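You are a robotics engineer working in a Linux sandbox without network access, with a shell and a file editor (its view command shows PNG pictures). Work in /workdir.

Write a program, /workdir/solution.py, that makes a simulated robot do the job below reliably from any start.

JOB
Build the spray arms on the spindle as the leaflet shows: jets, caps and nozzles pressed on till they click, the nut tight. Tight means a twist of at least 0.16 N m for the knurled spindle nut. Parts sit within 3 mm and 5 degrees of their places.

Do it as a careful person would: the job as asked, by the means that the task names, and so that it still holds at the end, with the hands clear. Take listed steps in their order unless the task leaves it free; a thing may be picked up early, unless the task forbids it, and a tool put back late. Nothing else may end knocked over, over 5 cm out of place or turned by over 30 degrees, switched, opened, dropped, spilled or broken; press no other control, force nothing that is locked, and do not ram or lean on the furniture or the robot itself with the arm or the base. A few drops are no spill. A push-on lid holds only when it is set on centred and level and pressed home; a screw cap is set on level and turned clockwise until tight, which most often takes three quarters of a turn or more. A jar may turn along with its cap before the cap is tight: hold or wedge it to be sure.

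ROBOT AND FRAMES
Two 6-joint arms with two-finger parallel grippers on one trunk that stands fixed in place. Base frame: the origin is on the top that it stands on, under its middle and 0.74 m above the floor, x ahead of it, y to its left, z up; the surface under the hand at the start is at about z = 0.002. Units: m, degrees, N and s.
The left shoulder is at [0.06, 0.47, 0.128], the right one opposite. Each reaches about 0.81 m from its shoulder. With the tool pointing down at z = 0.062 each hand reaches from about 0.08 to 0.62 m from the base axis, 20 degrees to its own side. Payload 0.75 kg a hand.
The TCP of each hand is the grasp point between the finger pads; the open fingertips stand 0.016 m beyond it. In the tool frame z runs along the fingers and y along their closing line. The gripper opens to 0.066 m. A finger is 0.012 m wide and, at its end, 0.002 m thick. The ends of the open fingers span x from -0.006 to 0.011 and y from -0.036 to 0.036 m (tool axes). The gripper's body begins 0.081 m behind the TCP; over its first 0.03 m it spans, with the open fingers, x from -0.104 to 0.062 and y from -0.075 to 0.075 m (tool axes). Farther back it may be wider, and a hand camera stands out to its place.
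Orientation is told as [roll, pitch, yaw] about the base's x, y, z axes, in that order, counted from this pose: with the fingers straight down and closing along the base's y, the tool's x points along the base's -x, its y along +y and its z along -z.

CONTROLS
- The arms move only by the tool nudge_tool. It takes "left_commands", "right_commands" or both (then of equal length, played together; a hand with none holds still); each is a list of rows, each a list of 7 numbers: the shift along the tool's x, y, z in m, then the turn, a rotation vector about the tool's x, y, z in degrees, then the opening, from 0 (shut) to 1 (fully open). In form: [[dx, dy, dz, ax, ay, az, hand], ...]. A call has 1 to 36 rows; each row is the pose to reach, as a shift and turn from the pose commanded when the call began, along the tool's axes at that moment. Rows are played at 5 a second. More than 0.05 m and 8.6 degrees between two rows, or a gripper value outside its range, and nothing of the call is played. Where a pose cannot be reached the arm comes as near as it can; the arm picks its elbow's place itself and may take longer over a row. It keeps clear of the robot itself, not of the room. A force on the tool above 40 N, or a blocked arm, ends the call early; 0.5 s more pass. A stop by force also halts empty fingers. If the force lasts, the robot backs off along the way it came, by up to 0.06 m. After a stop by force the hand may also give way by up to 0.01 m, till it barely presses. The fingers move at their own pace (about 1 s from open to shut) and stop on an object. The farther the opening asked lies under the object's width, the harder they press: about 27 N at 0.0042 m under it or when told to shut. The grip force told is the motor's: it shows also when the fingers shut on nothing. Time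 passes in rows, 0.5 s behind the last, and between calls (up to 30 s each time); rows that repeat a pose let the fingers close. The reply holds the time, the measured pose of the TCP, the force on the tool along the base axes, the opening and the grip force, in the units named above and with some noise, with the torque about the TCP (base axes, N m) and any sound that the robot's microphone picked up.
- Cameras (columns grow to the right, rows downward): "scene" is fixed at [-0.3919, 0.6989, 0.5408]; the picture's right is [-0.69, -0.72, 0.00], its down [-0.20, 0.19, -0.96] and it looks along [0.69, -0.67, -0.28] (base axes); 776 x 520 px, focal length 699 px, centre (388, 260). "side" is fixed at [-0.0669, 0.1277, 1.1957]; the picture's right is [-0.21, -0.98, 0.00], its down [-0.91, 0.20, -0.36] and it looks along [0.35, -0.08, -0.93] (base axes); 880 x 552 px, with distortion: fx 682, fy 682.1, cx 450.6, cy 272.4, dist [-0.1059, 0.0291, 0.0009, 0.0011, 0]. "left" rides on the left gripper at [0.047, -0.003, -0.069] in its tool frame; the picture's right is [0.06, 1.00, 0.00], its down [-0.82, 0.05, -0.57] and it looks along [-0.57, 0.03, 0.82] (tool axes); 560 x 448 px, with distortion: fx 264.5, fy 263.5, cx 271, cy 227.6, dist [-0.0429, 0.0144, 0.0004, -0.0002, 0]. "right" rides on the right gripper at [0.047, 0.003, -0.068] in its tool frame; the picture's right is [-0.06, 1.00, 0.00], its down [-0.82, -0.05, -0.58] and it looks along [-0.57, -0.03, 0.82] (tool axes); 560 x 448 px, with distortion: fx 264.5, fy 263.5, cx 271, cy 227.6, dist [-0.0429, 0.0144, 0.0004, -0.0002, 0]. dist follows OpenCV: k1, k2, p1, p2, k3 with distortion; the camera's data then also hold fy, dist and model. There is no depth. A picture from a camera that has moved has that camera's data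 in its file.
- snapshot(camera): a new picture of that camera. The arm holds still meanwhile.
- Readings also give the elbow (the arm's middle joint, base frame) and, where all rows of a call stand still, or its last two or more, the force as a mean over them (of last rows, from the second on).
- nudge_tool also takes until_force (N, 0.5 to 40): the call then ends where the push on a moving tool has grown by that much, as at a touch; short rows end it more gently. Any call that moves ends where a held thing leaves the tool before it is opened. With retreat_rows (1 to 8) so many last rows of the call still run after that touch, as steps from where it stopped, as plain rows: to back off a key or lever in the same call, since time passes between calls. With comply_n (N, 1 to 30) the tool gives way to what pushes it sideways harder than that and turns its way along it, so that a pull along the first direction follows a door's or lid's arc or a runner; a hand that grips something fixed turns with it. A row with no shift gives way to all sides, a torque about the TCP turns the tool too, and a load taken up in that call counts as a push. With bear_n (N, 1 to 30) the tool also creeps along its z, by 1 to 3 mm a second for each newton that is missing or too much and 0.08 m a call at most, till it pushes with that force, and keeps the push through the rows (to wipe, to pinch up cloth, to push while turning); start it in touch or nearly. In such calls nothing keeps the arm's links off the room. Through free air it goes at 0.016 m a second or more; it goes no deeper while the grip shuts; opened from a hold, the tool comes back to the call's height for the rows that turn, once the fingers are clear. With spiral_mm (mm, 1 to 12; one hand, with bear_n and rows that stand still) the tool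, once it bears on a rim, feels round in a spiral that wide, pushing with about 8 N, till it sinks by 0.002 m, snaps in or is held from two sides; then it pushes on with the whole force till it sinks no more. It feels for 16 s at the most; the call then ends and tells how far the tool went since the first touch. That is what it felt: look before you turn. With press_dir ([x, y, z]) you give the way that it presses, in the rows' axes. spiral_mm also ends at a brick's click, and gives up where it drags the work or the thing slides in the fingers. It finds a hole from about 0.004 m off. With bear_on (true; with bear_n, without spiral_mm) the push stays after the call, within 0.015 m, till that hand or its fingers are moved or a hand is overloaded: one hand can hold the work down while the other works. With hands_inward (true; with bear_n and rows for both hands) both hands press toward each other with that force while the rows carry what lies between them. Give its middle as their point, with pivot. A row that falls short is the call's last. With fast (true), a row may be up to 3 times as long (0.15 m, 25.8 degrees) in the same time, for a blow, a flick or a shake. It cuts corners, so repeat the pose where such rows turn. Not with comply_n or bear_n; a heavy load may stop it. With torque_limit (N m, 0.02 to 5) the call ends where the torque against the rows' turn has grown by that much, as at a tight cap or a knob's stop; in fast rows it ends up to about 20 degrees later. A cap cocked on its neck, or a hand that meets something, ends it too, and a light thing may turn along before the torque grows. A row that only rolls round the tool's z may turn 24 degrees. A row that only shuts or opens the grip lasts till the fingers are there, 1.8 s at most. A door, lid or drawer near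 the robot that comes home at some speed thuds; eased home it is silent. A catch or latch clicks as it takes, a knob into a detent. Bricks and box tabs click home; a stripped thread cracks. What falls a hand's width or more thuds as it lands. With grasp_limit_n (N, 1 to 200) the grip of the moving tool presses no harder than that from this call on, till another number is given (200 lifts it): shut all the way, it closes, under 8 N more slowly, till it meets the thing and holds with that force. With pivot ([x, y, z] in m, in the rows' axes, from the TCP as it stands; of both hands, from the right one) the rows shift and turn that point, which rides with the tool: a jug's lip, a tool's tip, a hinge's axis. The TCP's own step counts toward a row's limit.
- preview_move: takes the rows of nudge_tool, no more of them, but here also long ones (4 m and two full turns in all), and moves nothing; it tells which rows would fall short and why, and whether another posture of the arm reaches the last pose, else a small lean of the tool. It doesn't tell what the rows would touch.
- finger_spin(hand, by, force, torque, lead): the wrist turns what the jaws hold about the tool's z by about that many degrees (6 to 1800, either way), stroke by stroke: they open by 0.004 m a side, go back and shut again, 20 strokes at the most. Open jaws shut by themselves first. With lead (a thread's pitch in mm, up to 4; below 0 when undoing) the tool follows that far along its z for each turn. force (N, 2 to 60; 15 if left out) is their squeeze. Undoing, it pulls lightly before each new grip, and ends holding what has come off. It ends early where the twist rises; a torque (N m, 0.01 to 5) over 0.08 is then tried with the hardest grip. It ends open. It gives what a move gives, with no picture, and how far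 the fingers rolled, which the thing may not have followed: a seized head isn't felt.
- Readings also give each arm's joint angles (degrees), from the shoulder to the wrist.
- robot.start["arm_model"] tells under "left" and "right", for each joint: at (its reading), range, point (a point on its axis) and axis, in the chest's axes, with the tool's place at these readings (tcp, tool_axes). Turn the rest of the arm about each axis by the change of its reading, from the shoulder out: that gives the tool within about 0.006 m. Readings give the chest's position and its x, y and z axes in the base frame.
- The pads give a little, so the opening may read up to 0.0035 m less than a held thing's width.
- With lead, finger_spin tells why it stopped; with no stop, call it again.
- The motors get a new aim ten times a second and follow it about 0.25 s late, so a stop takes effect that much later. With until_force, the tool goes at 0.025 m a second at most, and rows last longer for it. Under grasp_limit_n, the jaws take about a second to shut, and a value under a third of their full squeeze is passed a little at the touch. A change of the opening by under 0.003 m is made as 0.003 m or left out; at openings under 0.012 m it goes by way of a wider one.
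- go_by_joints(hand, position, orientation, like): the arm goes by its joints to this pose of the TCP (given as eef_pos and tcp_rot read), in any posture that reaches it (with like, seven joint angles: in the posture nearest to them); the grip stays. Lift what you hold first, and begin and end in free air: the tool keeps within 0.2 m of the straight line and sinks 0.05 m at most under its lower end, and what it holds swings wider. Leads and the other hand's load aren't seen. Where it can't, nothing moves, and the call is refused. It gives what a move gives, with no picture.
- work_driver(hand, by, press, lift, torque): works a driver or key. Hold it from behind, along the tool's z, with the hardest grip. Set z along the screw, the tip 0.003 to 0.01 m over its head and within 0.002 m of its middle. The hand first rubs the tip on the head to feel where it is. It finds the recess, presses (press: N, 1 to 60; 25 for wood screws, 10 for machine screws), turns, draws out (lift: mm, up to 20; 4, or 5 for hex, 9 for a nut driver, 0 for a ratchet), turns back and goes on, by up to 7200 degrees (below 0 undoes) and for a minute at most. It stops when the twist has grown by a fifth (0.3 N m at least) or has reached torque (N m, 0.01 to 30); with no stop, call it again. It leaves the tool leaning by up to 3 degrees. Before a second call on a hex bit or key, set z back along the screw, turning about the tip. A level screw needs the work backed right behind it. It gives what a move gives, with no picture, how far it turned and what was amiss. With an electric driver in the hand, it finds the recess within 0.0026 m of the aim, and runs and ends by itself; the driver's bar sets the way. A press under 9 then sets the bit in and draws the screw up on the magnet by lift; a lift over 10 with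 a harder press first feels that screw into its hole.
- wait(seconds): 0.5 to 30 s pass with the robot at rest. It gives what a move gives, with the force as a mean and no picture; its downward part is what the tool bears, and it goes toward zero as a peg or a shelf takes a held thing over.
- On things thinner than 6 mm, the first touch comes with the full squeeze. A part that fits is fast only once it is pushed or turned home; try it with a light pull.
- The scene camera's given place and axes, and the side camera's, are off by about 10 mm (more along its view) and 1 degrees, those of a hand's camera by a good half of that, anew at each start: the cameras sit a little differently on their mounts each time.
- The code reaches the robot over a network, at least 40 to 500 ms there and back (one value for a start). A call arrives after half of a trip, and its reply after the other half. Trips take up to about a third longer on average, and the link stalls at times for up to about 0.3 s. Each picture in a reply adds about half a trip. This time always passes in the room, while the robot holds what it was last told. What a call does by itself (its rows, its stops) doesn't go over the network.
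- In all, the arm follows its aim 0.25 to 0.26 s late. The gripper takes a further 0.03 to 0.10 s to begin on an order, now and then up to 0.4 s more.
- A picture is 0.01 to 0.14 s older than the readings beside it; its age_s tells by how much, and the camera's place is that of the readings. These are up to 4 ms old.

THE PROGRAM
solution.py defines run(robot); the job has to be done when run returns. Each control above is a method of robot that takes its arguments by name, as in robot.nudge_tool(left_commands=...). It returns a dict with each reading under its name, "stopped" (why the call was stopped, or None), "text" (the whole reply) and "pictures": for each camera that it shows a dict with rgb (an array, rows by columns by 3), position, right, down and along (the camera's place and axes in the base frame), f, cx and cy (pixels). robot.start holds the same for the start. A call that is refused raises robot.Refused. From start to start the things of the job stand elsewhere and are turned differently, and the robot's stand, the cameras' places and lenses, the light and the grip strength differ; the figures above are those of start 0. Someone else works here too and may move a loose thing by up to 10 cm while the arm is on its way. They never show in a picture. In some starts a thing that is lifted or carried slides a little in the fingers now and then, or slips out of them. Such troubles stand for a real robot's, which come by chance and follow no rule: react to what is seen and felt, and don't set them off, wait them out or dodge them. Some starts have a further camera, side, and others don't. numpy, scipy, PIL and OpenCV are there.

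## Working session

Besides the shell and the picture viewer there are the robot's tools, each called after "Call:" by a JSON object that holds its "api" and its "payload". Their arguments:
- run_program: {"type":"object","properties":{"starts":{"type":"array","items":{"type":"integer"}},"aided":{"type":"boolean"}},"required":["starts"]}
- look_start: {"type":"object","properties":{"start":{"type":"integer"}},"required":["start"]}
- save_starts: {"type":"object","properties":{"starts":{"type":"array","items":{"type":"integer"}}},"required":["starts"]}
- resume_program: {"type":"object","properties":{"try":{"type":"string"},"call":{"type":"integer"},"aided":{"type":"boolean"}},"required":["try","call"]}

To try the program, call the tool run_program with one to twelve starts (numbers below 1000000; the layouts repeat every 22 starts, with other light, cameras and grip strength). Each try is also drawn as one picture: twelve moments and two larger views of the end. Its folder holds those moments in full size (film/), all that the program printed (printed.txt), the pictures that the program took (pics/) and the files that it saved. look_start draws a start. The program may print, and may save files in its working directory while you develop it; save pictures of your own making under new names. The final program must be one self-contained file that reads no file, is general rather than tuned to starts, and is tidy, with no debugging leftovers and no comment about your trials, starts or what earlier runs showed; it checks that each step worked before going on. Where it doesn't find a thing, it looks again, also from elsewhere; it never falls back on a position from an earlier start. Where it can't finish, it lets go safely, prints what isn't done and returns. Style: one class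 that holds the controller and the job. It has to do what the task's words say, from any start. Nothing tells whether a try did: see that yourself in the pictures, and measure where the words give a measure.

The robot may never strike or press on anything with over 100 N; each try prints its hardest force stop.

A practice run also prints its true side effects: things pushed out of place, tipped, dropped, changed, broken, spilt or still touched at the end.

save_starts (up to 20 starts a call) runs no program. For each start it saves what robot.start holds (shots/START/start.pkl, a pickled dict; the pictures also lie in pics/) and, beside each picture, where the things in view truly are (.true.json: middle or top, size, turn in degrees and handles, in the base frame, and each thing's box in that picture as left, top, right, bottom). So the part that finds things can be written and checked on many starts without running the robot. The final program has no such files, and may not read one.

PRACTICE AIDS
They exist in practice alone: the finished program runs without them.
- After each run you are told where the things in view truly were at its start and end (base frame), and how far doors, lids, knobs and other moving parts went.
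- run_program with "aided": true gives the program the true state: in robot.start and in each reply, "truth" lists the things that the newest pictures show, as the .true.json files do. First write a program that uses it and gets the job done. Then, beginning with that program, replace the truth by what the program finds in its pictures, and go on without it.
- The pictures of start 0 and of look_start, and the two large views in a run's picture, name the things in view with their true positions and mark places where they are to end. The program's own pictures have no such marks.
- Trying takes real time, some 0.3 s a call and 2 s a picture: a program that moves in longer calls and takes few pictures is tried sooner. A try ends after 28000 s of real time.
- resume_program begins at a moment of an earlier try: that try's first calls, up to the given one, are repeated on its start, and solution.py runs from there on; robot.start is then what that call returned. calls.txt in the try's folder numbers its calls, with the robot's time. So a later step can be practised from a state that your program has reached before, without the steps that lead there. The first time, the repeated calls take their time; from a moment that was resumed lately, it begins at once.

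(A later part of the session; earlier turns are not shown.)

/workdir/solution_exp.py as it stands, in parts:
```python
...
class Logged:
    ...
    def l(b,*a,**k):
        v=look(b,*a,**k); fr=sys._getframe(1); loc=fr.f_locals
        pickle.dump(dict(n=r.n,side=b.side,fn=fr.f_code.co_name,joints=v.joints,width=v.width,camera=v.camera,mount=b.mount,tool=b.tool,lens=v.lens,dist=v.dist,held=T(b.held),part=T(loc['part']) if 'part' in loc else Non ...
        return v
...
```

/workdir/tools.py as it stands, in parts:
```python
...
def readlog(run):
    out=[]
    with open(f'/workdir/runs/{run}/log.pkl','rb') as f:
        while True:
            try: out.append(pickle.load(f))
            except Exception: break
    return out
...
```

Call:
{"api": "run_program", "payload": {"starts": [76,77,78,79,80,81,82,83,84,85,86,87]}}

```text
start 76: the program ran to its end; ended at 1683 s after 1156 calls; force stops 0; side effects: none; picture: runs/036_start76/film.png
truly, at the start (base frame, m): bearing ring middle [0.263, -0.276, 0.008], turned 25.0 degrees; wash arm middle [0.485, -0.062, 0.015], turned -90.0 degrees; spacer sleeve middle [0.398, -0.122, 0.013], turned 58.0 degrees; bearing ring middle [0.27, -0.352, 0.008], turned -86.0 degrees; rinse arm middle [0.462, -0.37, 0.017], turned 77.0 degrees; thrust washer middle [0.202, -0.093, 0.005], turned 63.0 degrees; drive jet middle [0.435, -0.184, 0.011], turned 119.0 degrees; wash jet middle [0.263, -0.008, 0.011], turned 0.0 degrees; wash jet middle [0.294, -0.126, 0.011], turned -173.0 degrees; wash jet middle [0.417, 0.123, 0.011], turned -10.0 degrees; wash jet middle [0.226, 0.074, 0.011], turned 141.0 degrees; drive jet middle [0.255, -0.087, 0.011], turned -8.0 degrees; flushing cap middle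 [0.413, 0.017, 0.01], turned -81.0 degrees; flushing cap middle [0.355, 0.033, 0.01], turned -57.0 degrees; rinse nozzle middle [0.161, -0.31, 0.009], turned 42.0 degrees; rinse nozzle middle [0.325, -0.037, 0.011], turned -92.0 degrees
truly, at the end (base frame, m): bearing ring middle [0.342, -0.23, 0.048], turned 30.0 degrees; wash arm middle [0.342, -0.23, 0.067], turned -90.0 degrees; spacer sleeve middle [0.342, -0.23, 0.091], turned -122.0 degrees; bearing ring middle [0.342, -0.23, 0.108], turned -85.0 degrees; rinse arm middle [0.342, -0.23, 0.129], turned 0.0 degrees; thrust washer middle [0.342, -0.23, 0.148], turned 67.0 degrees; drive jet middle [0.342, -0.342, 0.081], turned 118.0 degrees; wash jet middle [0.342, -0.182, 0.081], turned -90.0 degrees; wash jet middle [0.342, -0.15, 0.081], turned -82.0 degrees; wash jet middle [0.342, -0.278, 0.081], turned 29.0 degrees; wash jet middle [0.342, -0.31, 0.081], turned -130.0 degrees; drive jet middle [0.343, -0.118, 0.081], turned -8.0 degrees; flushing cap middle [0.342, -0.376, 0.08], turned 26.0 degrees; flushing cap middle [0.343, -0.084, 0.08], turned -68.0 degrees; rinse nozzle middle [0.287, -0.23, 0.138], turned 133.0 degrees; rinse nozzle middle [0.242, -0.23, 0.138], turned 115.0 degrees
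Trouble: the rinse nozzle has shifted in the fingers
The spray arms are built.

start 77: the program ran to its end; ended at 1575 s after 995 calls; force stops 0; side effects: none; picture: runs/036_start77/film.png
truly, at the start (base frame, m): bearing ring middle [0.403, -0.139, 0.008], turned -70.0 degrees; wash arm middle [0.491, -0.04, 0.015], turned -88.0 degrees; spacer sleeve middle [0.379, -0.393, 0.013], turned 164.0 degrees; bearing ring middle [0.421, -0.241, 0.008], turned -80.0 degrees; rinse arm middle [0.437, -0.406, 0.017], turned -89.0 degrees; thrust washer middle [0.202, -0.337, 0.005], turned 81.0 degrees; drive jet middle [0.306, 0.05, 0.011], turned 154.0 degrees; wash jet middle [0.225, -0.22, 0.011], turned 116.0 degrees; wash jet middle [0.097, -0.09, 0.009], turned -163.0 degrees; wash jet middle [0.271, -0.162, 0.011], turned 120.0 degrees; wash jet middle [0.207, -0.178, 0.009], turned -137.0 degrees; drive jet middle [0.331, -0.017, 0.011], turned 168.0 degrees; flushing cap middle [0.417, -0.057, 0.01], turned 2.0 degrees; flushing cap middle [0.429, 0.036, 0.01], turned 46.0 degrees; rinse nozzle middle [0.231, -0.284, 0.011], turned 125.0 degrees; rinse nozzle middle [0.271, -0.358, 0.011], turned -47.0 degrees
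truly, at the end (base frame, m): bearing ring middle [0.342, -0.23, 0.108], turned 127.0 degrees; wash arm middle [0.342, -0.23, 0.067], turned -91.0 degrees; spacer sleeve middle [0.342, -0.23, 0.091], turned 167.0 degrees; bearing ring middle [0.342, -0.23, 0.048], turned -74.0 degrees; rinse arm middle [0.342, -0.23, 0.129], turned 0.0 degrees; thrust washer middle [0.342, -0.23, 0.148], turned 81.0 degrees; drive jet middle [0.34, -0.342, 0.081], turned 155.0 degrees; wash jet middle [0.341, -0.278, 0.081], turned -173.0 degrees; wash jet middle [0.341, -0.31, 0.081], turned -73.0 degrees; wash jet middle [0.343, -0.15, 0.081], turned -150.0 degrees; wash jet middle [0.343, -0.182, 0.081], turned 132.0 degrees; drive jet middle [0.344, -0.118, 0.081], turned 166.0 degrees; flushing cap middle [0.345, -0.084, 0.08], turned 2.0 degrees; flushing cap middle [0.34, -0.376, 0.08], turned -16.0 degrees; rinse nozzle middle [0.442, -0.23, 0.137], turned -146.0 degrees; rinse nozzle middle [0.287, -0.23, 0.138], turned 46.0 degrees
Trouble: the wash jet has shifted in the fingers
The spray arms are built.

start 78: the program ran to its end; ended at 1504 s after 1157 calls; force stops 0; side effects: none; picture: runs/036_start78/film.png
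truly, at the start (base frame, m): bearing ring middle [0.429, -0.295, 0.008], turned -25.0 degrees; wash arm middle [0.484, -0.036, 0.015], turned -92.0 degrees; spacer sleeve middle [0.398, 0.033, 0.013], turned 80.0 degrees; bearing ring middle [0.147, -0.192, 0.006], turned -124.0 degrees; rinse arm middle [0.485, -0.38, 0.017], turned -90.0 degrees; thrust washer middle [0.237, -0.253, 0.007], turned -109.0 degrees; drive jet middle [0.392, -0.36, 0.011], turned -61.0 degrees; wash jet middle [0.293, -0.385, 0.011], turned -158.0 degrees; wash jet middle [0.259, -0.144, 0.011], turned -154.0 degrees; wash jet middle [0.385, 0.132, 0.011], turned 75.0 degrees; wash jet middle [0.264, 0.014, 0.011], turned 163.0 degrees; drive jet middle [0.424, -0.128, 0.011], turned 155.0 degrees; flushing cap middle [0.424, 0.091, 0.01], turned -21.0 degrees; flushing cap middle [0.211, -0.132, 0.008], turned -11.0 degrees; rinse nozzle middle [0.122, -0.275, 0.009], turned 125.0 degrees; rinse nozzle middle [0.36, -0.437, 0.011], turned 81.0 degrees
truly, at the end (base frame, m): bearing ring middle [0.342, -0.23, 0.108], turned -26.0 degrees; wash arm middle [0.342, -0.23, 0.067], turned -90.0 degrees; spacer sleeve middle [0.342, -0.23, 0.091], turned 62.0 degrees; bearing ring middle [0.342, -0.23, 0.048], turned -124.0 degrees; rinse arm middle [0.342, -0.23, 0.129], turned 179.0 degrees; thrust washer middle [0.342, -0.23, 0.148], turned -109.0 degrees; drive jet middle [0.341, -0.118, 0.081], turned -68.0 degrees; wash jet middle [0.342, -0.15, 0.081], turned -69.0 degrees; wash jet middle [0.342, -0.182, 0.081], turned 115.0 degrees; wash jet middle [0.343, -0.278, 0.081], turned 99.0 degrees; wash jet middle [0.343, -0.31, 0.081], turned -107.0 degrees; drive jet middle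 [0.343, -0.342, 0.081], turned 155.0 degrees; flushing cap middle [0.343, -0.376, 0.08], turned -60.0 degrees; flushing cap middle [0.341, -0.084, 0.08], turned -12.0 degrees; rinse nozzle middle [0.442, -0.232, 0.138], turned -146.0 degrees; rinse nozzle middle [0.287, -0.229, 0.138], turned -157.0 degrees
Trouble: the thrust washer is no longer where it was
Trouble: the rinse nozzle has shifted in the fingers
The spray arms are built.

start 79: the program ran to its end; ended at 1811 s after 1027 calls; force stops 0; side effects: none; picture: runs/036_start79/film.png
truly, at the start (base frame, m): bearing ring middle [0.171, -0.217, 0.006], turned 33.0 degrees; wash arm middle [0.485, -0.062, 0.015], turned -90.0 degrees; spacer sleeve middle [0.253, -0.072, 0.013], turned -59.0 degrees; bearing ring middle [0.309, -0.493, 0.008], turned -128.0 degrees; rinse arm middle [0.462, -0.366, 0.017], turned 73.0 degrees; thrust washer middle [0.351, -0.436, 0.007], turned -10.0 degrees; drive jet middle [0.092, -0.316, 0.009], turned 132.0 degrees; wash jet middle [0.305, 0.049, 0.011], turned 90.0 degrees; wash jet middle [0.436, 0.055, 0.011], turned 131.0 degrees; wash jet middle [0.247, -0.35, 0.011], turned 132.0 degrees; wash jet middle [0.287, -0.339, 0.011], turned -134.0 degrees; drive jet middle [0.312, -0.059, 0.011], turned -118.0 degrees; flushing cap middle [0.425, -0.207, 0.01], turned 177.0 degrees; flushing cap middle [0.421, 0.006, 0.01], turned -163.0 degrees; rinse nozzle middle [0.24, -0.245, 0.011], turned -118.0 degrees; rinse nozzle middle [0.378, -0.533, 0.011], turned 173.0 degrees
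truly, at the end (base frame, m): bearing ring middle [0.342, -0.23, 0.048], turned 45.0 degrees; wash arm middle [0.342, -0.23, 0.067], turned -89.0 degrees; spacer sleeve middle [0.342, -0.23, 0.091], turned -58.0 degrees; bearing ring middle [0.342, -0.23, 0.108], turned -129.0 degrees; rinse arm middle [0.342, -0.23, 0.129], turned 0.0 degrees; thrust washer middle [0.342, -0.23, 0.148], turned -84.0 degrees; drive jet middle [0.344, -0.342, 0.081], turned 142.0 degrees; wash jet middle [0.341, -0.15, 0.081], turned 179.0 degrees; wash jet middle [0.341, -0.182, 0.081], turned 0.0 degrees; wash jet middle [0.343, -0.31, 0.081], turned -138.0 degrees; wash jet middle [0.343, -0.278, 0.081], turned -45.0 degrees; drive jet middle [0.341, -0.118, 0.081], turned -102.0 degrees; flushing cap middle [0.34, -0.084, 0.08], turned -163.0 degrees; flushing cap middle [0.344, -0.376, 0.08], turned 99.0 degrees; rinse nozzle middle [0.442, -0.231, 0.138], turned -20.0 degrees; rinse nozzle middle [0.397, -0.23, 0.138], turned -109.0 degrees
Trouble: the wash arm is no longer where it was
Trouble: the rinse nozzle has shifted in the fingers
The spray arms are built.

start 80: the program ran to its end; ended at 1233 s after 959 calls; force stops 0; side effects: none; picture: runs/036_start80/film.png
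truly, at the start (base frame, m): bearing ring middle [0.383, -0.339, 0.008], turned 90.0 degrees; wash arm middle [0.483, -0.091, 0.015], turned -92.0 degrees; spacer sleeve middle [0.424, -0.267, 0.013], turned -27.0 degrees; bearing ring middle [0.402, -0.53, 0.008], turned -71.0 degrees; rinse arm middle [0.483, -0.388, 0.017], turned -92.0 degrees; thrust washer middle [0.249, -0.506, 0.007], turned -95.0 degrees; drive jet middle [0.29, -0.121, 0.011], turned 61.0 degrees; wash jet middle [0.259, -0.272, 0.011], turned 75.0 degrees; wash jet middle [0.285, 0.007, 0.011], turned 85.0 degrees; wash jet middle [0.118, -0.222, 0.009], turned 172.0 degrees; wash jet middle [0.216, -0.228, 0.01], turned -3.0 degrees; drive jet middle [0.404, -0.124, 0.011], turned -162.0 degrees; flushing cap middle [0.235, 0.022, 0.01], turned -88.0 degrees; flushing cap middle [0.366, 0.043, 0.01], turned -5.0 degrees; rinse nozzle middle [0.287, -0.383, 0.011], turned 119.0 degrees; rinse nozzle middle [0.414, -0.437, 0.011], turned -94.0 degrees
truly, at the end (base frame, m): bearing ring middle [0.342, -0.23, 0.048], turned 90.0 degrees; wash arm middle [0.342, -0.23, 0.067], turned -90.0 degrees; spacer sleeve middle [0.342, -0.23, 0.091], turned -26.0 degrees; bearing ring middle [0.342, -0.23, 0.108], turned -70.0 degrees; rinse arm middle [0.342, -0.23, 0.129], turned -179.0 degrees; thrust washer middle [0.342, -0.23, 0.148], turned -92.0 degrees; drive jet middle [0.343, -0.118, 0.081], turned 61.0 degrees; wash jet middle [0.342, -0.278, 0.081], turned 166.0 degrees; wash jet middle [0.342, -0.182, 0.081], turned -5.0 degrees; wash jet middle [0.342, -0.15, 0.081], turned -98.0 degrees; wash jet middle [0.342, -0.31, 0.081], turned -153.0 degrees; drive jet middle [0.341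, -0.342, 0.081], turned 168.0 degrees; flushing cap middle [0.343, -0.084, 0.08], turned -88.0 degrees; flushing cap middle [0.341, -0.376, 0.08], turned -55.0 degrees; rinse nozzle middle [0.242, -0.231, 0.137], turned -150.0 degrees; rinse nozzle middle [0.397, -0.229, 0.138], turned -5.0 degrees
The spray arms are built.

start 81: the program ran to its end; ended at 1907 s after 1192 calls; force stops 0; side effects: none; picture: runs/036_start81/film.png
truly, at the start (base frame, m): bearing ring middle [0.426, -0.249, 0.008], turned -159.0 degrees; wash arm middle [0.486, -0.032, 0.015], turned -90.0 degrees; spacer sleeve middle [0.235, -0.053, 0.013], turned 1.0 degrees; bearing ring middle [0.334, -0.497, 0.008], turned 61.0 degrees; rinse arm middle [0.485, -0.38, 0.017], turned -90.0 degrees; thrust washer middle [0.551, -0.506, 0.007], turned -16.0 degrees; drive jet middle [0.188, -0.109, 0.009], turned 117.0 degrees; wash jet middle [0.248, -0.19, 0.011], turned 39.0 degrees; wash jet middle [0.265, -0.14, 0.011], turned 146.0 degrees; wash jet middle [0.06, -0.16, 0.009], turned -154.0 degrees; wash jet middle [0.195, -0.275, 0.009], turned 75.0 degrees; drive jet middle [0.273, -0.374, 0.011], turned -155.0 degrees; flushing cap middle [0.298, 0.054, 0.01], turned -35.0 degrees; flushing cap middle [0.418, 0.036, 0.01], turned 126.0 degrees; rinse nozzle middle [0.433, -0.5, 0.011], turned -67.0 degrees; rinse nozzle middle [0.284, -0.422, 0.011], turned 54.0 degrees
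truly, at the end (base frame, m): bearing ring middle [0.342, -0.23, 0.048], turned -161.0 degrees; wash arm middle [0.342, -0.23, 0.067], turned -88.0 degrees; spacer sleeve middle [0.342, -0.23, 0.091], turned 0.0 degrees; bearing ring middle [0.342, -0.23, 0.108], turned 61.0 degrees; rinse arm middle [0.342, -0.23, 0.129], turned 180.0 degrees; thrust washer middle [0.342, -0.23, 0.148], turned 59.0 degrees; drive jet middle [0.338, -0.118, 0.081], turned 117.0 degrees; wash jet middle [0.343, -0.278, 0.081], turned 130.0 degrees; wash jet middle [0.344, -0.31, 0.081], turned -120.0 degrees; wash jet middle [0.339, -0.15, 0.081], turned -63.0 degrees; wash jet middle [0.34, -0.182, 0.081], turned -15.0 degrees; drive jet middle [0.345, -0.342, 0.081], turned -156.0 degrees; flushing cap middle [0.337, -0.084, 0.08], turned -34.0 degrees; flushing cap middle [0.346, -0.376, 0.08], turned 105.0 degrees; rinse nozzle middle [0.287, -0.23, 0.138], turned 24.0 degrees; rinse nozzle middle [0.397, -0.23, 0.137], turned 142.0 degrees
Trouble: the wash arm has slipped out of the fingers
The spray arms are built.

start 82: the program ran to its end; ended at 1799 s after 1097 calls; force stops 0; side effects: none; picture: runs/036_start82/film.png
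truly, at the start (base frame, m): bearing ring middle [0.162, -0.159, 0.006], turned -55.0 degrees; wash arm middle [0.477, -0.051, 0.015], turned -97.0 degrees; spacer sleeve middle [0.234, -0.265, 0.013], turned 158.0 degrees; bearing ring middle [0.394, -0.45, 0.008], turned -46.0 degrees; rinse arm middle [0.47, -0.36, 0.017], turned -89.0 degrees; thrust washer middle [0.51, -0.51, 0.007], turned 85.0 degrees; drive jet middle [0.598, 0.009, 0.011], turned -167.0 degrees; wash jet middle [0.385, -0.121, 0.011], turned -6.0 degrees; wash jet middle [0.361, -0.039, 0.011], turned -13.0 degrees; wash jet middle [0.145, 0.053, 0.009], turned 107.0 degrees; wash jet middle [0.401, -0.225, 0.011], turned 71.0 degrees; drive jet middle [0.245, -0.061, 0.011], turned 104.0 degrees; flushing cap middle [0.32, 0.065, 0.01], turned 30.0 degrees; flushing cap middle [0.302, -0.014, 0.01], turned 3.0 degrees; rinse nozzle middle [0.314, -0.055, 0.011], turned 25.0 degrees; rinse nozzle middle [0.285, -0.136, 0.011], turned -129.0 degrees
truly, at the end (base frame, m): bearing ring middle [0.342, -0.23, 0.048], turned -67.0 degrees; wash arm middle [0.342, -0.23, 0.067], turned -90.0 degrees; spacer sleeve middle [0.342, -0.23, 0.091], turned 167.0 degrees; bearing ring middle [0.342, -0.23, 0.108], turned -48.0 degrees; rinse arm middle [0.342, -0.23, 0.129], turned 179.0 degrees; thrust washer middle [0.342, -0.23, 0.148], turned 83.0 degrees; drive jet middle [0.343, -0.118, 0.081], turned -128.0 degrees; wash jet middle [0.343, -0.15, 0.081], turned 81.0 degrees; wash jet middle [0.342, -0.31, 0.081], turned 74.0 degrees; wash jet middle [0.342, -0.278, 0.081], turned -164.0 degrees; wash jet middle [0.342, -0.182, 0.081], turned -22.0 degrees; drive jet middle [0.341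, -0.342, 0.081], turned 102.0 degrees; flushing cap middle [0.341, -0.376, 0.08], turned -15.0 degrees; flushing cap middle [0.343, -0.084, 0.08], turned 2.0 degrees; rinse nozzle middle [0.442, -0.232, 0.139], turned -106.0 degrees; rinse nozzle middle [0.242, -0.227, 0.138], turned -38.0 degrees
Trouble: the rinse nozzle is no longer where it was
The spray arms are built.

start 83: the program ran to its end; ended at 1576 s after 1072 calls; force stops 0; side effects: none; picture: runs/036_start83/film.png
truly, at the start (base frame, m): bearing ring middle [0.167, -0.367, 0.006], turned 169.0 degrees; wash arm middle [0.458, -0.031, 0.015], turned -92.0 degrees; spacer sleeve middle [0.395, -0.354, 0.013], turned -28.0 degrees; bearing ring middle [0.273, -0.202, 0.008], turned -63.0 degrees; rinse arm middle [0.485, -0.379, 0.017], turned -90.0 degrees; thrust washer middle [0.376, -0.468, 0.007], turned 175.0 degrees; drive jet middle [0.198, -0.28, 0.009], turned 133.0 degrees; wash jet middle [0.427, -0.295, 0.011], turned -131.0 degrees; wash jet middle [0.24, 0.025, 0.011], turned 30.0 degrees; wash jet middle [0.386, -0.131, 0.011], turned 76.0 degrees; wash jet middle [0.199, -0.135, 0.009], turned 65.0 degrees; drive jet middle [0.157, -0.05, 0.009], turned -33.0 degrees; flushing cap middle [0.27, 0.085, 0.01], turned 4.0 degrees; flushing cap middle [0.149, -0.281, 0.008], turned -99.0 degrees; rinse nozzle middle [0.286, -0.382, 0.011], turned -163.0 degrees; rinse nozzle middle [0.266, -0.454, 0.011], turned -80.0 degrees
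truly, at the end (base frame, m): bearing ring middle [0.342, -0.23, 0.108], turned 115.0 degrees; wash arm middle [0.342, -0.23, 0.067], turned -90.0 degrees; spacer sleeve middle [0.342, -0.23, 0.091], turned -29.0 degrees; bearing ring middle [0.342, -0.23, 0.048], turned -65.0 degrees; rinse arm middle [0.342, -0.23, 0.129], turned 180.0 degrees; thrust washer middle [0.342, -0.23, 0.148], turned 177.0 degrees; drive jet middle [0.342, -0.342, 0.081], turned 133.0 degrees; wash jet middle [0.342, -0.278, 0.081], turned -40.0 degrees; wash jet middle [0.342, -0.182, 0.081], turned -61.0 degrees; wash jet middle [0.342, -0.15, 0.081], turned 165.0 degrees; wash jet middle [0.342, -0.31, 0.081], turned 154.0 degrees; drive jet middle [0.342, -0.118, 0.081], turned -34.0 degrees; flushing cap middle [0.342, -0.084, 0.08], turned -49.0 degrees; flushing cap middle [0.343, -0.376, 0.08], turned -100.0 degrees; rinse nozzle middle [0.287, -0.23, 0.137], turned -73.0 degrees; rinse nozzle middle [0.397, -0.231, 0.137], turned 10.0 degrees
Trouble: the drive jet is no longer where it was
Trouble: the rinse nozzle has shifted in the fingers
The spray arms are built.

start 84: the program ran to its end; ended at 1264 s after 994 calls; force stops 0; side effects: none; picture: runs/036_start84/film.png
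truly, at the start (base frame, m): bearing ring middle [0.39, -0.057, 0.008], turned -75.0 degrees; wash arm middle [0.45, -0.032, 0.015], turned -90.0 degrees; spacer sleeve middle [0.166, -0.249, 0.011], turned -86.0 degrees; bearing ring middle [0.218, -0.474, 0.007], turned -4.0 degrees; rinse arm middle [0.473, -0.39, 0.017], turned -91.0 degrees; thrust washer middle [0.445, -0.236, 0.007], turned -154.0 degrees; drive jet middle [0.32, -0.027, 0.011], turned -99.0 degrees; wash jet middle [0.314, 0.074, 0.011], turned -50.0 degrees; wash jet middle [0.349, 0.027, 0.011], turned 169.0 degrees; wash jet middle [0.216, -0.319, 0.009], turned -89.0 degrees; wash jet middle [0.253, -0.147, 0.011], turned 137.0 degrees; drive jet middle [0.133, -0.019, 0.009], turned -16.0 degrees; flushing cap middle [0.252, -0.195, 0.01], turned 125.0 degrees; flushing cap middle [0.277, -0.058, 0.01], turned 34.0 degrees; rinse nozzle middle [0.186, -0.128, 0.009], turned 158.0 degrees; rinse nozzle middle [0.255, -0.411, 0.011], turned 79.0 degrees
truly, at the end (base frame, m): bearing ring middle [0.342, -0.23, 0.048], turned -56.0 degrees; wash arm middle [0.342, -0.23, 0.067], turned -92.0 degrees; spacer sleeve middle [0.342, -0.23, 0.091], turned -85.0 degrees; bearing ring middle [0.342, -0.23, 0.108], turned 1.0 degrees; rinse arm middle [0.342, -0.23, 0.129], turned 179.0 degrees; thrust washer middle [0.342, -0.23, 0.148], turned -152.0 degrees; drive jet middle [0.339, -0.342, 0.081], turned -51.0 degrees; wash jet middle [0.341, -0.278, 0.081], turned -21.0 degrees; wash jet middle [0.344, -0.182, 0.081], turned 74.0 degrees; wash jet middle [0.34, -0.31, 0.081], turned 0.0 degrees; wash jet middle [0.345, -0.15, 0.081], turned -134.0 degrees; drive jet middle [0.346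, -0.118, 0.081], turned -17.0 degrees; flushing cap middle [0.347, -0.084, 0.08], turned 113.0 degrees; flushing cap middle [0.338, -0.376, 0.08], turned 33.0 degrees; rinse nozzle middle [0.443, -0.232, 0.138], turned -115.0 degrees; rinse nozzle middle [0.243, -0.227, 0.139], turned 162.0 degrees
Trouble: the wash jet has shifted in the fingers
The spray arms are built.

start 85: the program ran to its end; ended at 1370 s after 981 calls; force stops 0; side effects: none; picture: runs/036_start85/film.png
truly, at the start (base frame, m): bearing ring middle [0.424, -0.3, 0.008], turned 94.0 degrees; wash arm middle [0.444, -0.03, 0.015], turned -86.0 degrees; spacer sleeve middle [0.34, -0.004, 0.013], turned 105.0 degrees; bearing ring middle [0.261, -0.203, 0.008], turned -75.0 degrees; rinse arm middle [0.493, -0.357, 0.017], turned -86.0 degrees; thrust washer middle [0.205, -0.102, 0.005], turned -56.0 degrees; drive jet middle [0.295, 0.044, 0.011], turned 139.0 degrees; wash jet middle [0.442, -0.253, 0.011], turned -23.0 degrees; wash jet middle [0.209, -0.217, 0.009], turned 103.0 degrees; wash jet middle [0.284, -0.318, 0.011], turned 120.0 degrees; wash jet middle [0.403, -0.235, 0.011], turned 132.0 degrees; drive jet middle [0.286, 0.091, 0.011], turned -67.0 degrees; flushing cap middle [0.14, -0.052, 0.008], turned 28.0 degrees; flushing cap middle [0.277, -0.009, 0.01], turned 60.0 degrees; rinse nozzle middle [0.36, -0.412, 0.011], turned -16.0 degrees; rinse nozzle middle [0.329, -0.061, 0.011], turned 51.0 degrees
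truly, at the end (base frame, m): bearing ring middle [0.342, -0.23, 0.108], turned 96.0 degrees; wash arm middle [0.342, -0.23, 0.067], turned -91.0 degrees; spacer sleeve middle [0.342, -0.23, 0.091], turned 107.0 degrees; bearing ring middle [0.342, -0.23, 0.048], turned -83.0 degrees; rinse arm middle [0.342, -0.23, 0.129], turned 0.0 degrees; thrust washer middle [0.342, -0.23, 0.148], turned -60.0 degrees; drive jet middle [0.34, -0.342, 0.081], turned 138.0 degrees; wash jet middle [0.341, -0.278, 0.081], turned 66.0 degrees; wash jet middle [0.341, -0.31, 0.081], turned -167.0 degrees; wash jet middle [0.343, -0.182, 0.081], turned 29.0 degrees; wash jet middle [0.344, -0.15, 0.081], turned -139.0 degrees; drive jet middle [0.344, -0.118, 0.081], turned -99.0 degrees; flushing cap middle [0.345, -0.084, 0.08], turned 27.0 degrees; flushing cap middle [0.339, -0.376, 0.08], turned 60.0 degrees; rinse nozzle middle [0.242, -0.231, 0.138], turned 74.0 degrees; rinse nozzle middle [0.442, -0.23, 0.138], turned -156.0 degrees
The spray arms are built.

start 86: the program ran to its end; ended at 1589 s after 1093 calls; force stops 0; side effects: none; picture: runs/036_start86/film.png
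truly, at the start (base frame, m): bearing ring middle [0.248, -0.293, 0.008], turned -36.0 degrees; wash arm middle [0.478, -0.048, 0.015], turned -89.0 degrees; spacer sleeve middle [0.185, -0.005, 0.011], turned -41.0 degrees; bearing ring middle [0.417, -0.341, 0.008], turned 84.0 degrees; rinse arm middle [0.488, -0.38, 0.017], turned -94.0 degrees; thrust washer middle [0.233, -0.215, 0.007], turned 127.0 degrees; drive jet middle [0.384, -0.046, 0.011], turned 164.0 degrees; wash jet middle [0.186, -0.142, 0.009], turned -128.0 degrees; wash jet middle [0.277, -0.106, 0.011], turned -105.0 degrees; wash jet middle [0.317, -0.354, 0.011], turned 42.0 degrees; wash jet middle [0.412, -0.149, 0.011], turned -150.0 degrees; drive jet middle [0.395, 0.08, 0.011], turned 128.0 degrees; flushing cap middle [0.327, 0.073, 0.01], turned -142.0 degrees; flushing cap middle [0.322, -0.023, 0.01], turned -4.0 degrees; rinse nozzle middle [0.276, -0.147, 0.011], turned 7.0 degrees; rinse nozzle middle [0.32, -0.404, 0.011], turned 82.0 degrees
truly, at the end (base frame, m): bearing ring middle [0.342, -0.23, 0.048], turned -32.0 degrees; wash arm middle [0.342, -0.23, 0.067], turned -90.0 degrees; spacer sleeve middle [0.342, -0.23, 0.091], turned -31.0 degrees; bearing ring middle [0.342, -0.23, 0.108], turned 85.0 degrees; rinse arm middle [0.342, -0.23, 0.129], turned -180.0 degrees; thrust washer middle [0.342, -0.23, 0.148], turned 109.0 degrees; drive jet middle [0.342, -0.118, 0.081], turned 165.0 degrees; wash jet middle [0.342, -0.182, 0.081], turned 143.0 degrees; wash jet middle [0.341, -0.31, 0.081], turned 163.0 degrees; wash jet middle [0.342, -0.15, 0.081], turned 134.0 degrees; wash jet middle [0.342, -0.278, 0.081], turned 142.0 degrees; drive jet middle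 [0.341, -0.342, 0.081], turned 89.0 degrees; flushing cap middle [0.341, -0.376, 0.08], turned -169.0 degrees; flushing cap middle [0.342, -0.084, 0.08], turned 37.0 degrees; rinse nozzle middle [0.242, -0.231, 0.138], turned 108.0 degrees; rinse nozzle middle [0.442, -0.229, 0.138], turned 132.0 degrees
Trouble: the rinse arm has slipped out of the fingers
Trouble: the rinse arm has slipped out of the fingers
The spray arms are built.

start 87: the program ran to its end; ended at 1311 s after 1032 calls; force stops 0; side effects: none; picture: runs/036_start87/film.png
truly, at the start (base frame, m): bearing ring middle [0.231, -0.157, 0.008], turned 163.0 degrees; wash arm middle [0.485, -0.062, 0.015], turned -90.0 degrees; spacer sleeve middle [0.153, -0.375, 0.011], turned -102.0 degrees; bearing ring middle [0.203, -0.455, 0.006], turned -74.0 degrees; rinse arm middle [0.48, -0.367, 0.017], turned -93.0 degrees; thrust washer middle [0.42, -0.433, 0.007], turned -36.0 degrees; drive jet middle [0.243, -0.26, 0.011], turned 88.0 degrees; wash jet middle [0.22, -0.071, 0.01], turned -66.0 degrees; wash jet middle [0.379, -0.295, 0.011], turned -40.0 degrees; wash jet middle [0.427, -0.226, 0.011], turned 11.0 degrees; wash jet middle [0.352, 0.085, 0.011], turned -163.0 degrees; drive jet middle [0.413, -0.334, 0.011], turned -119.0 degrees; flushing cap middle [0.3, 0.095, 0.01], turned -107.0 degrees; flushing cap middle [0.42, -0.142, 0.01], turned -161.0 degrees; rinse nozzle middle [0.563, -0.536, 0.011], turned -176.0 degrees; rinse nozzle middle [0.365, -0.024, 0.011], turned -43.0 degrees
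truly, at the end (base frame, m): bearing ring middle [0.342, -0.23, 0.048], turned 155.0 degrees; wash arm middle [0.342, -0.23, 0.067], turned -91.0 degrees; spacer sleeve middle [0.342, -0.23, 0.091], turned -163.0 degrees; bearing ring middle [0.342, -0.23, 0.108], turned -92.0 degrees; rinse arm middle [0.342, -0.23, 0.129], turned 178.0 degrees; thrust washer middle [0.341, -0.23, 0.148], turned -36.0 degrees; drive jet middle [0.344, -0.118, 0.081], turned 97.0 degrees; wash jet middle [0.342, -0.278, 0.081], turned 143.0 degrees; wash jet middle [0.343, -0.15, 0.081], turned 140.0 degrees; wash jet middle [0.341, -0.31, 0.081], turned 130.0 degrees; wash jet middle [0.343, -0.182, 0.081], turned 47.0 degrees; drive jet middle [0.341, -0.342, 0.081], turned -120.0 degrees; flushing cap middle [0.34, -0.376, 0.08], turned -161.0 degrees; flushing cap middle [0.344, -0.084, 0.08], turned -163.0 degrees; rinse nozzle middle [0.242, -0.227, 0.138], turned -86.0 degrees; rinse nozzle middle [0.287, -0.228, 0.138], turned 46.0 degrees
The spray arms are built.
```

```bash
cd /workdir; for r in runs/036_*; do echo "$r clicks=$(python - <<F
import tools
L=tools.readlog('$(basename $r)')
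h=[l for x in L for l in x[3].get('text','').splitlines() if l.startswith('heard')]
from collections import Counter
print(dict(Counter(h)))
F
) | $(grep '  nut' $r/debug.txt | tail -1 | cut -c1-70) | $(grep '  twist' $r/debug.txt | tail -2 | awk '{print $NF}' | tr '\n' ' ') | $(grep align $r/debug.txt | tail -2 | awk '{print $NF}' | tr '\n' ' ')"; done; ls runs/036_start86 runs/036_start86/film
```

```text
runs/036_start76 clicks={'heard: snap': 12} | 1129   nut 0.80 (338.5 -230.4 155.4 yaw 0.1 tilt 0.0) | 0.45 0.71  | -3.34 -0.18 
runs/036_start77 clicks={'heard: snap': 12} | 975   nut 0.76 (337.9 -228.3 156.1 yaw 0.3 tilt 0.0) | 0.39 0.48  | -0.92 -0.03 
runs/036_start78 clicks={'heard: snap': 12, 'heard: pop': 1} | 1127   nut 0.72 (344.7 -232.8 155.5 yaw -0.3 tilt 0.0) | 0.56 0.74  | 0.41 -1.17 
runs/036_start79 clicks={'heard: snap': 12} | 997   nut 0.79 (353.4 -238.8 155.0 yaw -1.2 tilt 0.0) | 0.40 0.53  | -7.73 -0.45 
runs/036_start80 clicks={'heard: snap': 12} | 925   nut 0.75 (329.4 -224.5 155.5 yaw 0.9 tilt 0.0) | 0.52 0.62  | -2.24 0.69 
runs/036_start81 clicks={'heard: snap': 12} | 1161   nut 0.73 (344.3 -236.5 155.5 yaw -0.9 tilt 0.0) | 0.61 0.71  | -6.52 -0.23 
runs/036_start82 clicks={'heard: snap': 12} | 1082   nut 0.75 (348.7 -238.3 155.3 yaw -1.1 tilt 0.0) | 0.37 0.38  | -0.35 -1.41 
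runs/036_start83 clicks={'heard: snap': 12} | 1034   nut 0.81 (347.9 -234.2 155.9 yaw -0.6 tilt 0.0) | 0.37 0.47  | -6.42 -0.41 
runs/036_start84 clicks={'heard: snap': 12} | 975   nut 0.63 (336.2 -232.0 155.3 yaw -0.0 tilt 0.0) | 0.60 0.76  | -1.75 -1.49 
runs/036_start85 clicks={'heard: snap': 12} | 950   nut 0.72 (342.1 -230.2 155.2 yaw 0.1 tilt 0.0) | 0.73 1.03  | 4.11 0.34 
runs/036_start86 clicks={'heard: snap': 12} | 1056   nut 0.81 (332.9 -220.7 155.1 yaw 1.4 tilt 0.0) | 0.37 0.67  | 4.06 0.43 
runs/036_start87 clicks={'heard: snap': 12} | 1015   nut 0.60 (345.2 -232.8 155.6 yaw -0.4 tilt 0.0) | 0.62 0.54  | -0.79 -1.71 
runs/036_start86:
calls.txt
debug.txt
film
film.png
log.pkl
looks.pkl
pics
printed.txt
solution.py
states
trace.pkl

runs/036_start86/film:
00_0s.png
01_51s.png
02_91s.png
03_169s.png
04_266s.png
05_366s.png
06_567s.png
07_736s.png
08_918s.png
09_1150s.png
10_1343s.png
11_1589s.png
```

```bash
cd /workdir && grep -v "settle\|track\|sink\|bear\|wiggle" runs/036_start86/debug.txt | awk '/pick rinse arm/{f=1} f{print; n++} n>48{exit}' | cut -c1-170; echo; grep -v "settle\|track\|sink\|bear\|wiggle" runs/036_start81/debug.txt | awk '/pick wash arm/{f=1} f{print; n++} n>28{exit}' | cut -c1-170
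```

```text
682 pick rinse arm (482.6 -366.9 -0.6 yaw -2.2 tilt 0.6) 87.81 0.00 51.40
685   seen 0.69 (482.8 -366.1 -0.7 yaw -2.2 tilt 0.4)
688   seen 0.67 (482.5 -366.1 -0.4 yaw -2.5 tilt 1.5)
691   seen 0.57 (483.0 -366.6 0.1 yaw -2.4 tilt 0.3)
691   at grip [0.20 -0.43 -1.27]
694   gripped 0.70 [3.96 0.19 20.59] [0.31 0.08 -57.29] [0.27 -0.51 -0.15]
695 TROUBLE the rinse arm has slipped out of the fingers
719   sighting rinse arm 0.71 (482.8 -366.5 -0.6 yaw -1.0 tilt 0.4) True 0
719 found rinse arm 0.71 (482.8 -366.5 -0.6 yaw -1.0 tilt 0.4)
719   sighting rinse arm 0.37 (372.6 -543.5 19.8 yaw -88.6 tilt 113.7) True 1
719 pick rinse arm (482.8 -366.5 -0.6 yaw -1.0 tilt 0.4) -90.99 0.00 51.40
722   seen 0.72 (483.4 -366.7 -0.2 yaw -1.0 tilt 0.1)
725   seen 0.62 (483.0 -366.7 -0.2 yaw -0.8 tilt 1.7)
728   seen 0.60 (483.6 -366.4 0.3 yaw -1.1 tilt 0.2)
728   at grip [-0.72 -0.29 -0.95]
731   gripped 0.64 [4.09 0.16 21.42] [0.13 -0.04 -57.30] [0.28 -0.54 -0.16]
732 TROUBLE the rinse arm has slipped out of the fingers
756   sighting rinse arm 0.72 (481.3 -366.7 -0.5 yaw -0.2 tilt 0.5) True 0
756 found rinse arm 0.72 (481.3 -366.7 -0.5 yaw -0.2 tilt 0.5)
756 pick rinse arm (481.3 -366.7 -0.5 yaw -0.2 tilt 0.5) 89.81 0.00 51.40
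759   seen 0.70 (482.2 -366.1 -0.4 yaw -0.1 tilt 0.9)
762   seen 0.65 (482.4 -365.4 -0.8 yaw -0.1 tilt 1.9)
765   seen 0.57 (482.2 -366.1 0.1 yaw -0.2 tilt 0.9)
765   at grip [0.60 0.49 -1.92]
768   gripped 0.70 [5.74 0.15 19.73] [0.02 0.15 -57.30] [0.49 -0.55 -0.18]
771   held 0.70 [5.76 0.08 19.63] [0.02 0.22 -57.30] 33.80
774   held 0.69 [5.81 0.10 19.78] [-0.43 0.15 -57.29] 33.80
777   held 0.66 [5.77 0.09 19.85] [-0.42 0.14 -57.29] 33.80
780   down [0.54 -0.91 -0.23] [0.80 0.40 3.20]
781   down [-0.32 0.42 -0.26] [0.90 0.30 3.40]
782   down [0.09 -0.11 -0.38] [3.30 2.40 3.00]
786   on spindle 0.77 [0.52 0.28 -1.43] 91.27
786 pick rinse nozzle (438.5 -467.8 -0.2 yaw 0.1 tilt 0.1) 0.00 0.00 30.00
789   seen 0.93 (438.3 -467.9 -0.2 yaw 0.1 tilt 0.1)
792   seen 0.96 (438.7 -468.3 0.1 yaw 0.1 tilt 0.2)
795   seen 0.89 (438.7 -468.3 0.8 yaw 0.1 tilt 0.4)
795   at grip [0.42 0.25 -0.30]
798   gripped 0.92 [4.13 0.16 19.44] [0.73 -0.01 -57.29] [0.06 -0.54 0.09]
801   held 0.89 [4.10 0.11 19.38] [0.89 0.05 -57.29] 13.30
801 press rinse nozzle -100.00 0.00
804   held 0.92 [4.11 0.14 19.39] [0.76 0.05 -57.29] 13.30
804   stub 0.60 [432.52 -217.41 135.24] 135.70
807   miss [-0.03 0.03]
814   held 0.92 [4.22 0.16 19.57] [-0.09 -0.02 -57.30] 13.30
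814   on stub [0.22 0.39 -3.12] 1.63
820 pick rinse nozzle (264.3 -40.0 -0.1 yaw -0.0 tilt 0.2) 0.00 0.00 30.00
823   seen 0.93 (264.5 -39.8 -0.0 yaw -0.0 tilt 0.4)
826   seen 0.98 (264.5 -39.8 0.3 yaw -0.0 tilt 0.3)
829   seen 0.89 (264.3 -39.8 0.9 yaw -0.0 tilt 0.3)

175 pick wash arm (490.8 -39.7 0.0 yaw -1.1 tilt 0.1) 88.91 20.00 59.60
178   seen 0.81 (490.1 -40.0 0.8 yaw -1.1 tilt 0.3)
182   seen 0.73 (490.0 -39.5 0.6 yaw -1.3 tilt 0.4)
186   seen 0.68 (490.3 -39.7 0.4 yaw -1.3 tilt 0.3)
186   at grip [-0.12 -0.51 -1.93]
189   gripped 0.66 [5.60 0.68 19.99] [-19.22 0.01 -53.97] [0.04 -0.02 0.09]
190 TROUBLE the wash arm has slipped out of the fingers
214   sighting wash arm 0.85 (488.3 -41.8 0.5 yaw -2.8 tilt 0.1) True 0
214 found wash arm 0.85 (488.3 -41.8 0.5 yaw -2.8 tilt 0.1)
214 pick wash arm (488.3 -41.8 0.5 yaw -2.8 tilt 0.1) 87.22 20.00 59.60
217   seen 0.83 (487.8 -42.0 0.7 yaw -2.8 tilt 0.3)
220   seen 0.73 (487.6 -41.9 0.6 yaw -2.8 tilt 0.4)
224   seen 0.69 (488.0 -42.1 0.5 yaw -2.9 tilt 0.2)
224   at grip [1.09 -0.46 -1.80]
227   gripped 0.69 [7.01 0.71 21.13] [-19.40 -0.16 -53.91] [0.00 0.01 0.09]
230   held 0.68 [6.93 0.73 21.19] [-19.30 -0.22 -53.95] 41.30
233   held 0.64 [6.90 0.77 21.23] [-19.21 -0.28 -53.98] 41.30
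236   held 0.65 [6.92 0.77 21.21] [-19.27 -0.28 -53.96] 41.30
242   down [1.03 -0.64 -0.62] [1.10 0.30 2.80]
243   down [-0.56 -0.11 -0.10] [-0.50 0.40 4.00]
244   down [-0.49 -0.04 -0.36] [1.10 1.10 3.50]
248   on spindle 0.85 [-0.83 -0.37 0.73] 179.11
248 pick flushing cap (304.0 50.0 0.2 yaw 0.0 tilt 1.0) 0.00 0.00 37.80
251   seen 0.89 (304.4 49.8 0.0 yaw -0.0 tilt 0.8)
254   seen 0.84 (304.7 49.7 -0.5 yaw -0.0 tilt 0.8)
259   seen 0.82 (304.5 49.7 -0.4 yaw -0.0 tilt 1.2)
259   at grip [0.23 -1.07 -2.06]
262   gripped 0.84 [4.60 0.41 17.85] [-0.97 -0.08 -57.29] [-0.27 -0.29 0.12]
265   held 0.86 [4.62 0.51 18.01] [-1.88 -0.07 -57.26] 20.80
```

```bash
cd /workdir && ls -l --time-style=full-iso runs/036_*/debug.txt | awk '{print $7,$9}'; for r in runs/036_*; do echo "$(basename $r) $(grep '  stroke\|  twist' $r/debug.txt | tail -7 | awk '{printf "%s:%s/%s/%s  ", substr($2,1,1), $3,$4,$5}')"; done; python - <<'F'
import tools
L=tools.readlog('036_start78')
print([(x[0],x[1]) for x in L if 'heard: pop' in x[3].get('text','')],[x[0] for x in L if 'heard: snap' in x[3].get('text','')])
F
```

```text
05:45:45.665907617 runs/036_start76/debug.txt
05:40:21.545895770 runs/036_start77/debug.txt
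05:40:43.361896568 runs/036_start78/debug.txt
05:47:01.753910398 runs/036_start79/debug.txt
05:36:39.469887654 runs/036_start80/debug.txt
05:47:53.981912306 runs/036_start81/debug.txt
05:43:02.461901652 runs/036_start82/debug.txt
05:42:16.425899969 runs/036_start83/debug.txt
05:35:59.313886186 runs/036_start84/debug.txt
05:38:27.130480474 runs/036_start85/debug.txt
05:40:36.357896312 runs/036_start86/debug.txt
05:36:38.661887624 runs/036_start87/debug.txt
036_start76 s:True/149.39/0.02  s:True/149.51/0.02  s:False/78.64/-0.31  t:79.61/2.13/0.34  t:82.86/1.88/0.32  t:84.82/2.92/0.45  t:86.30/4.43/0.71  
036_start77 t:84.54/2.36/0.30  t:87.77/2.12/0.33  t:90.73/2.16/0.33  t:93.76/2.14/0.34  t:97.01/1.88/0.27  t:99.01/2.88/0.39  t:101.97/2.92/0.48  
036_start78 s:True/149.48/-0.03  s:True/149.59/0.05  s:False/85.71/-0.33  t:86.71/2.08/0.38  t:89.80/1.99/0.34  t:90.99/3.79/0.56  t:93.34/4.45/0.74  
036_start79 s:True/149.71/0.07  s:False/88.31/-0.27  t:88.90/2.37/0.39  t:91.81/2.45/0.31  t:94.90/2.36/0.33  t:97.33/2.94/0.40  t:99.34/3.92/0.53  
036_start80 s:True/149.48/0.05  s:False/92.29/-0.31  t:93.43/1.98/0.33  t:96.11/2.30/0.37  t:99.10/2.31/0.35  t:101.26/3.15/0.52  t:103.17/4.23/0.62  
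036_start81 s:True/149.53/0.06  s:False/87.49/-0.31  t:88.56/1.88/0.29  t:90.97/2.48/0.33  t:94.17/2.27/0.35  t:95.47/3.97/0.61  t:97.77/4.68/0.71  
036_start82 s:True/149.69/0.05  s:True/149.43/0.06  s:True/149.28/0.06  s:True/149.52/0.03  s:False/88.73/-0.29  t:89.43/2.17/0.37  t:92.23/2.38/0.38  
036_start83 s:True/149.35/0.04  s:True/149.20/0.06  s:False/88.07/-0.34  t:88.96/2.07/0.32  t:91.76/2.28/0.34  t:94.76/2.28/0.37  t:96.94/3.09/0.47  
036_start84 s:False/88.89/-0.29  t:89.96/1.86/0.29  t:92.56/2.26/0.34  t:95.53/2.29/0.36  t:98.54/2.28/0.30  t:99.92/3.90/0.60  t:102.29/4.53/0.76  
036_start85 s:True/149.75/0.04  s:True/149.16/0.08  s:False/87.00/-0.36  t:87.97/2.17/0.37  t:90.82/2.32/0.34  t:91.52/4.63/0.73  t:92.75/6.40/1.03  
036_start86 s:True/149.66/0.04  s:True/149.56/0.01  s:True/149.44/-0.01  s:False/87.46/-0.31  t:88.36/2.15/0.35  t:91.49/2.01/0.37  t:92.29/4.22/0.67  
036_start87 s:True/149.24/0.11  s:True/149.59/0.08  s:False/91.24/-0.32  t:92.04/2.19/0.37  t:94.94/2.29/0.30  t:96.29/3.94/0.62  t:99.55/3.69/0.54  
[(896, 'nudge_tool')] [261, 328, 390, 426, 460, 501, 534, 608, 762, 820, 894, 994]
```

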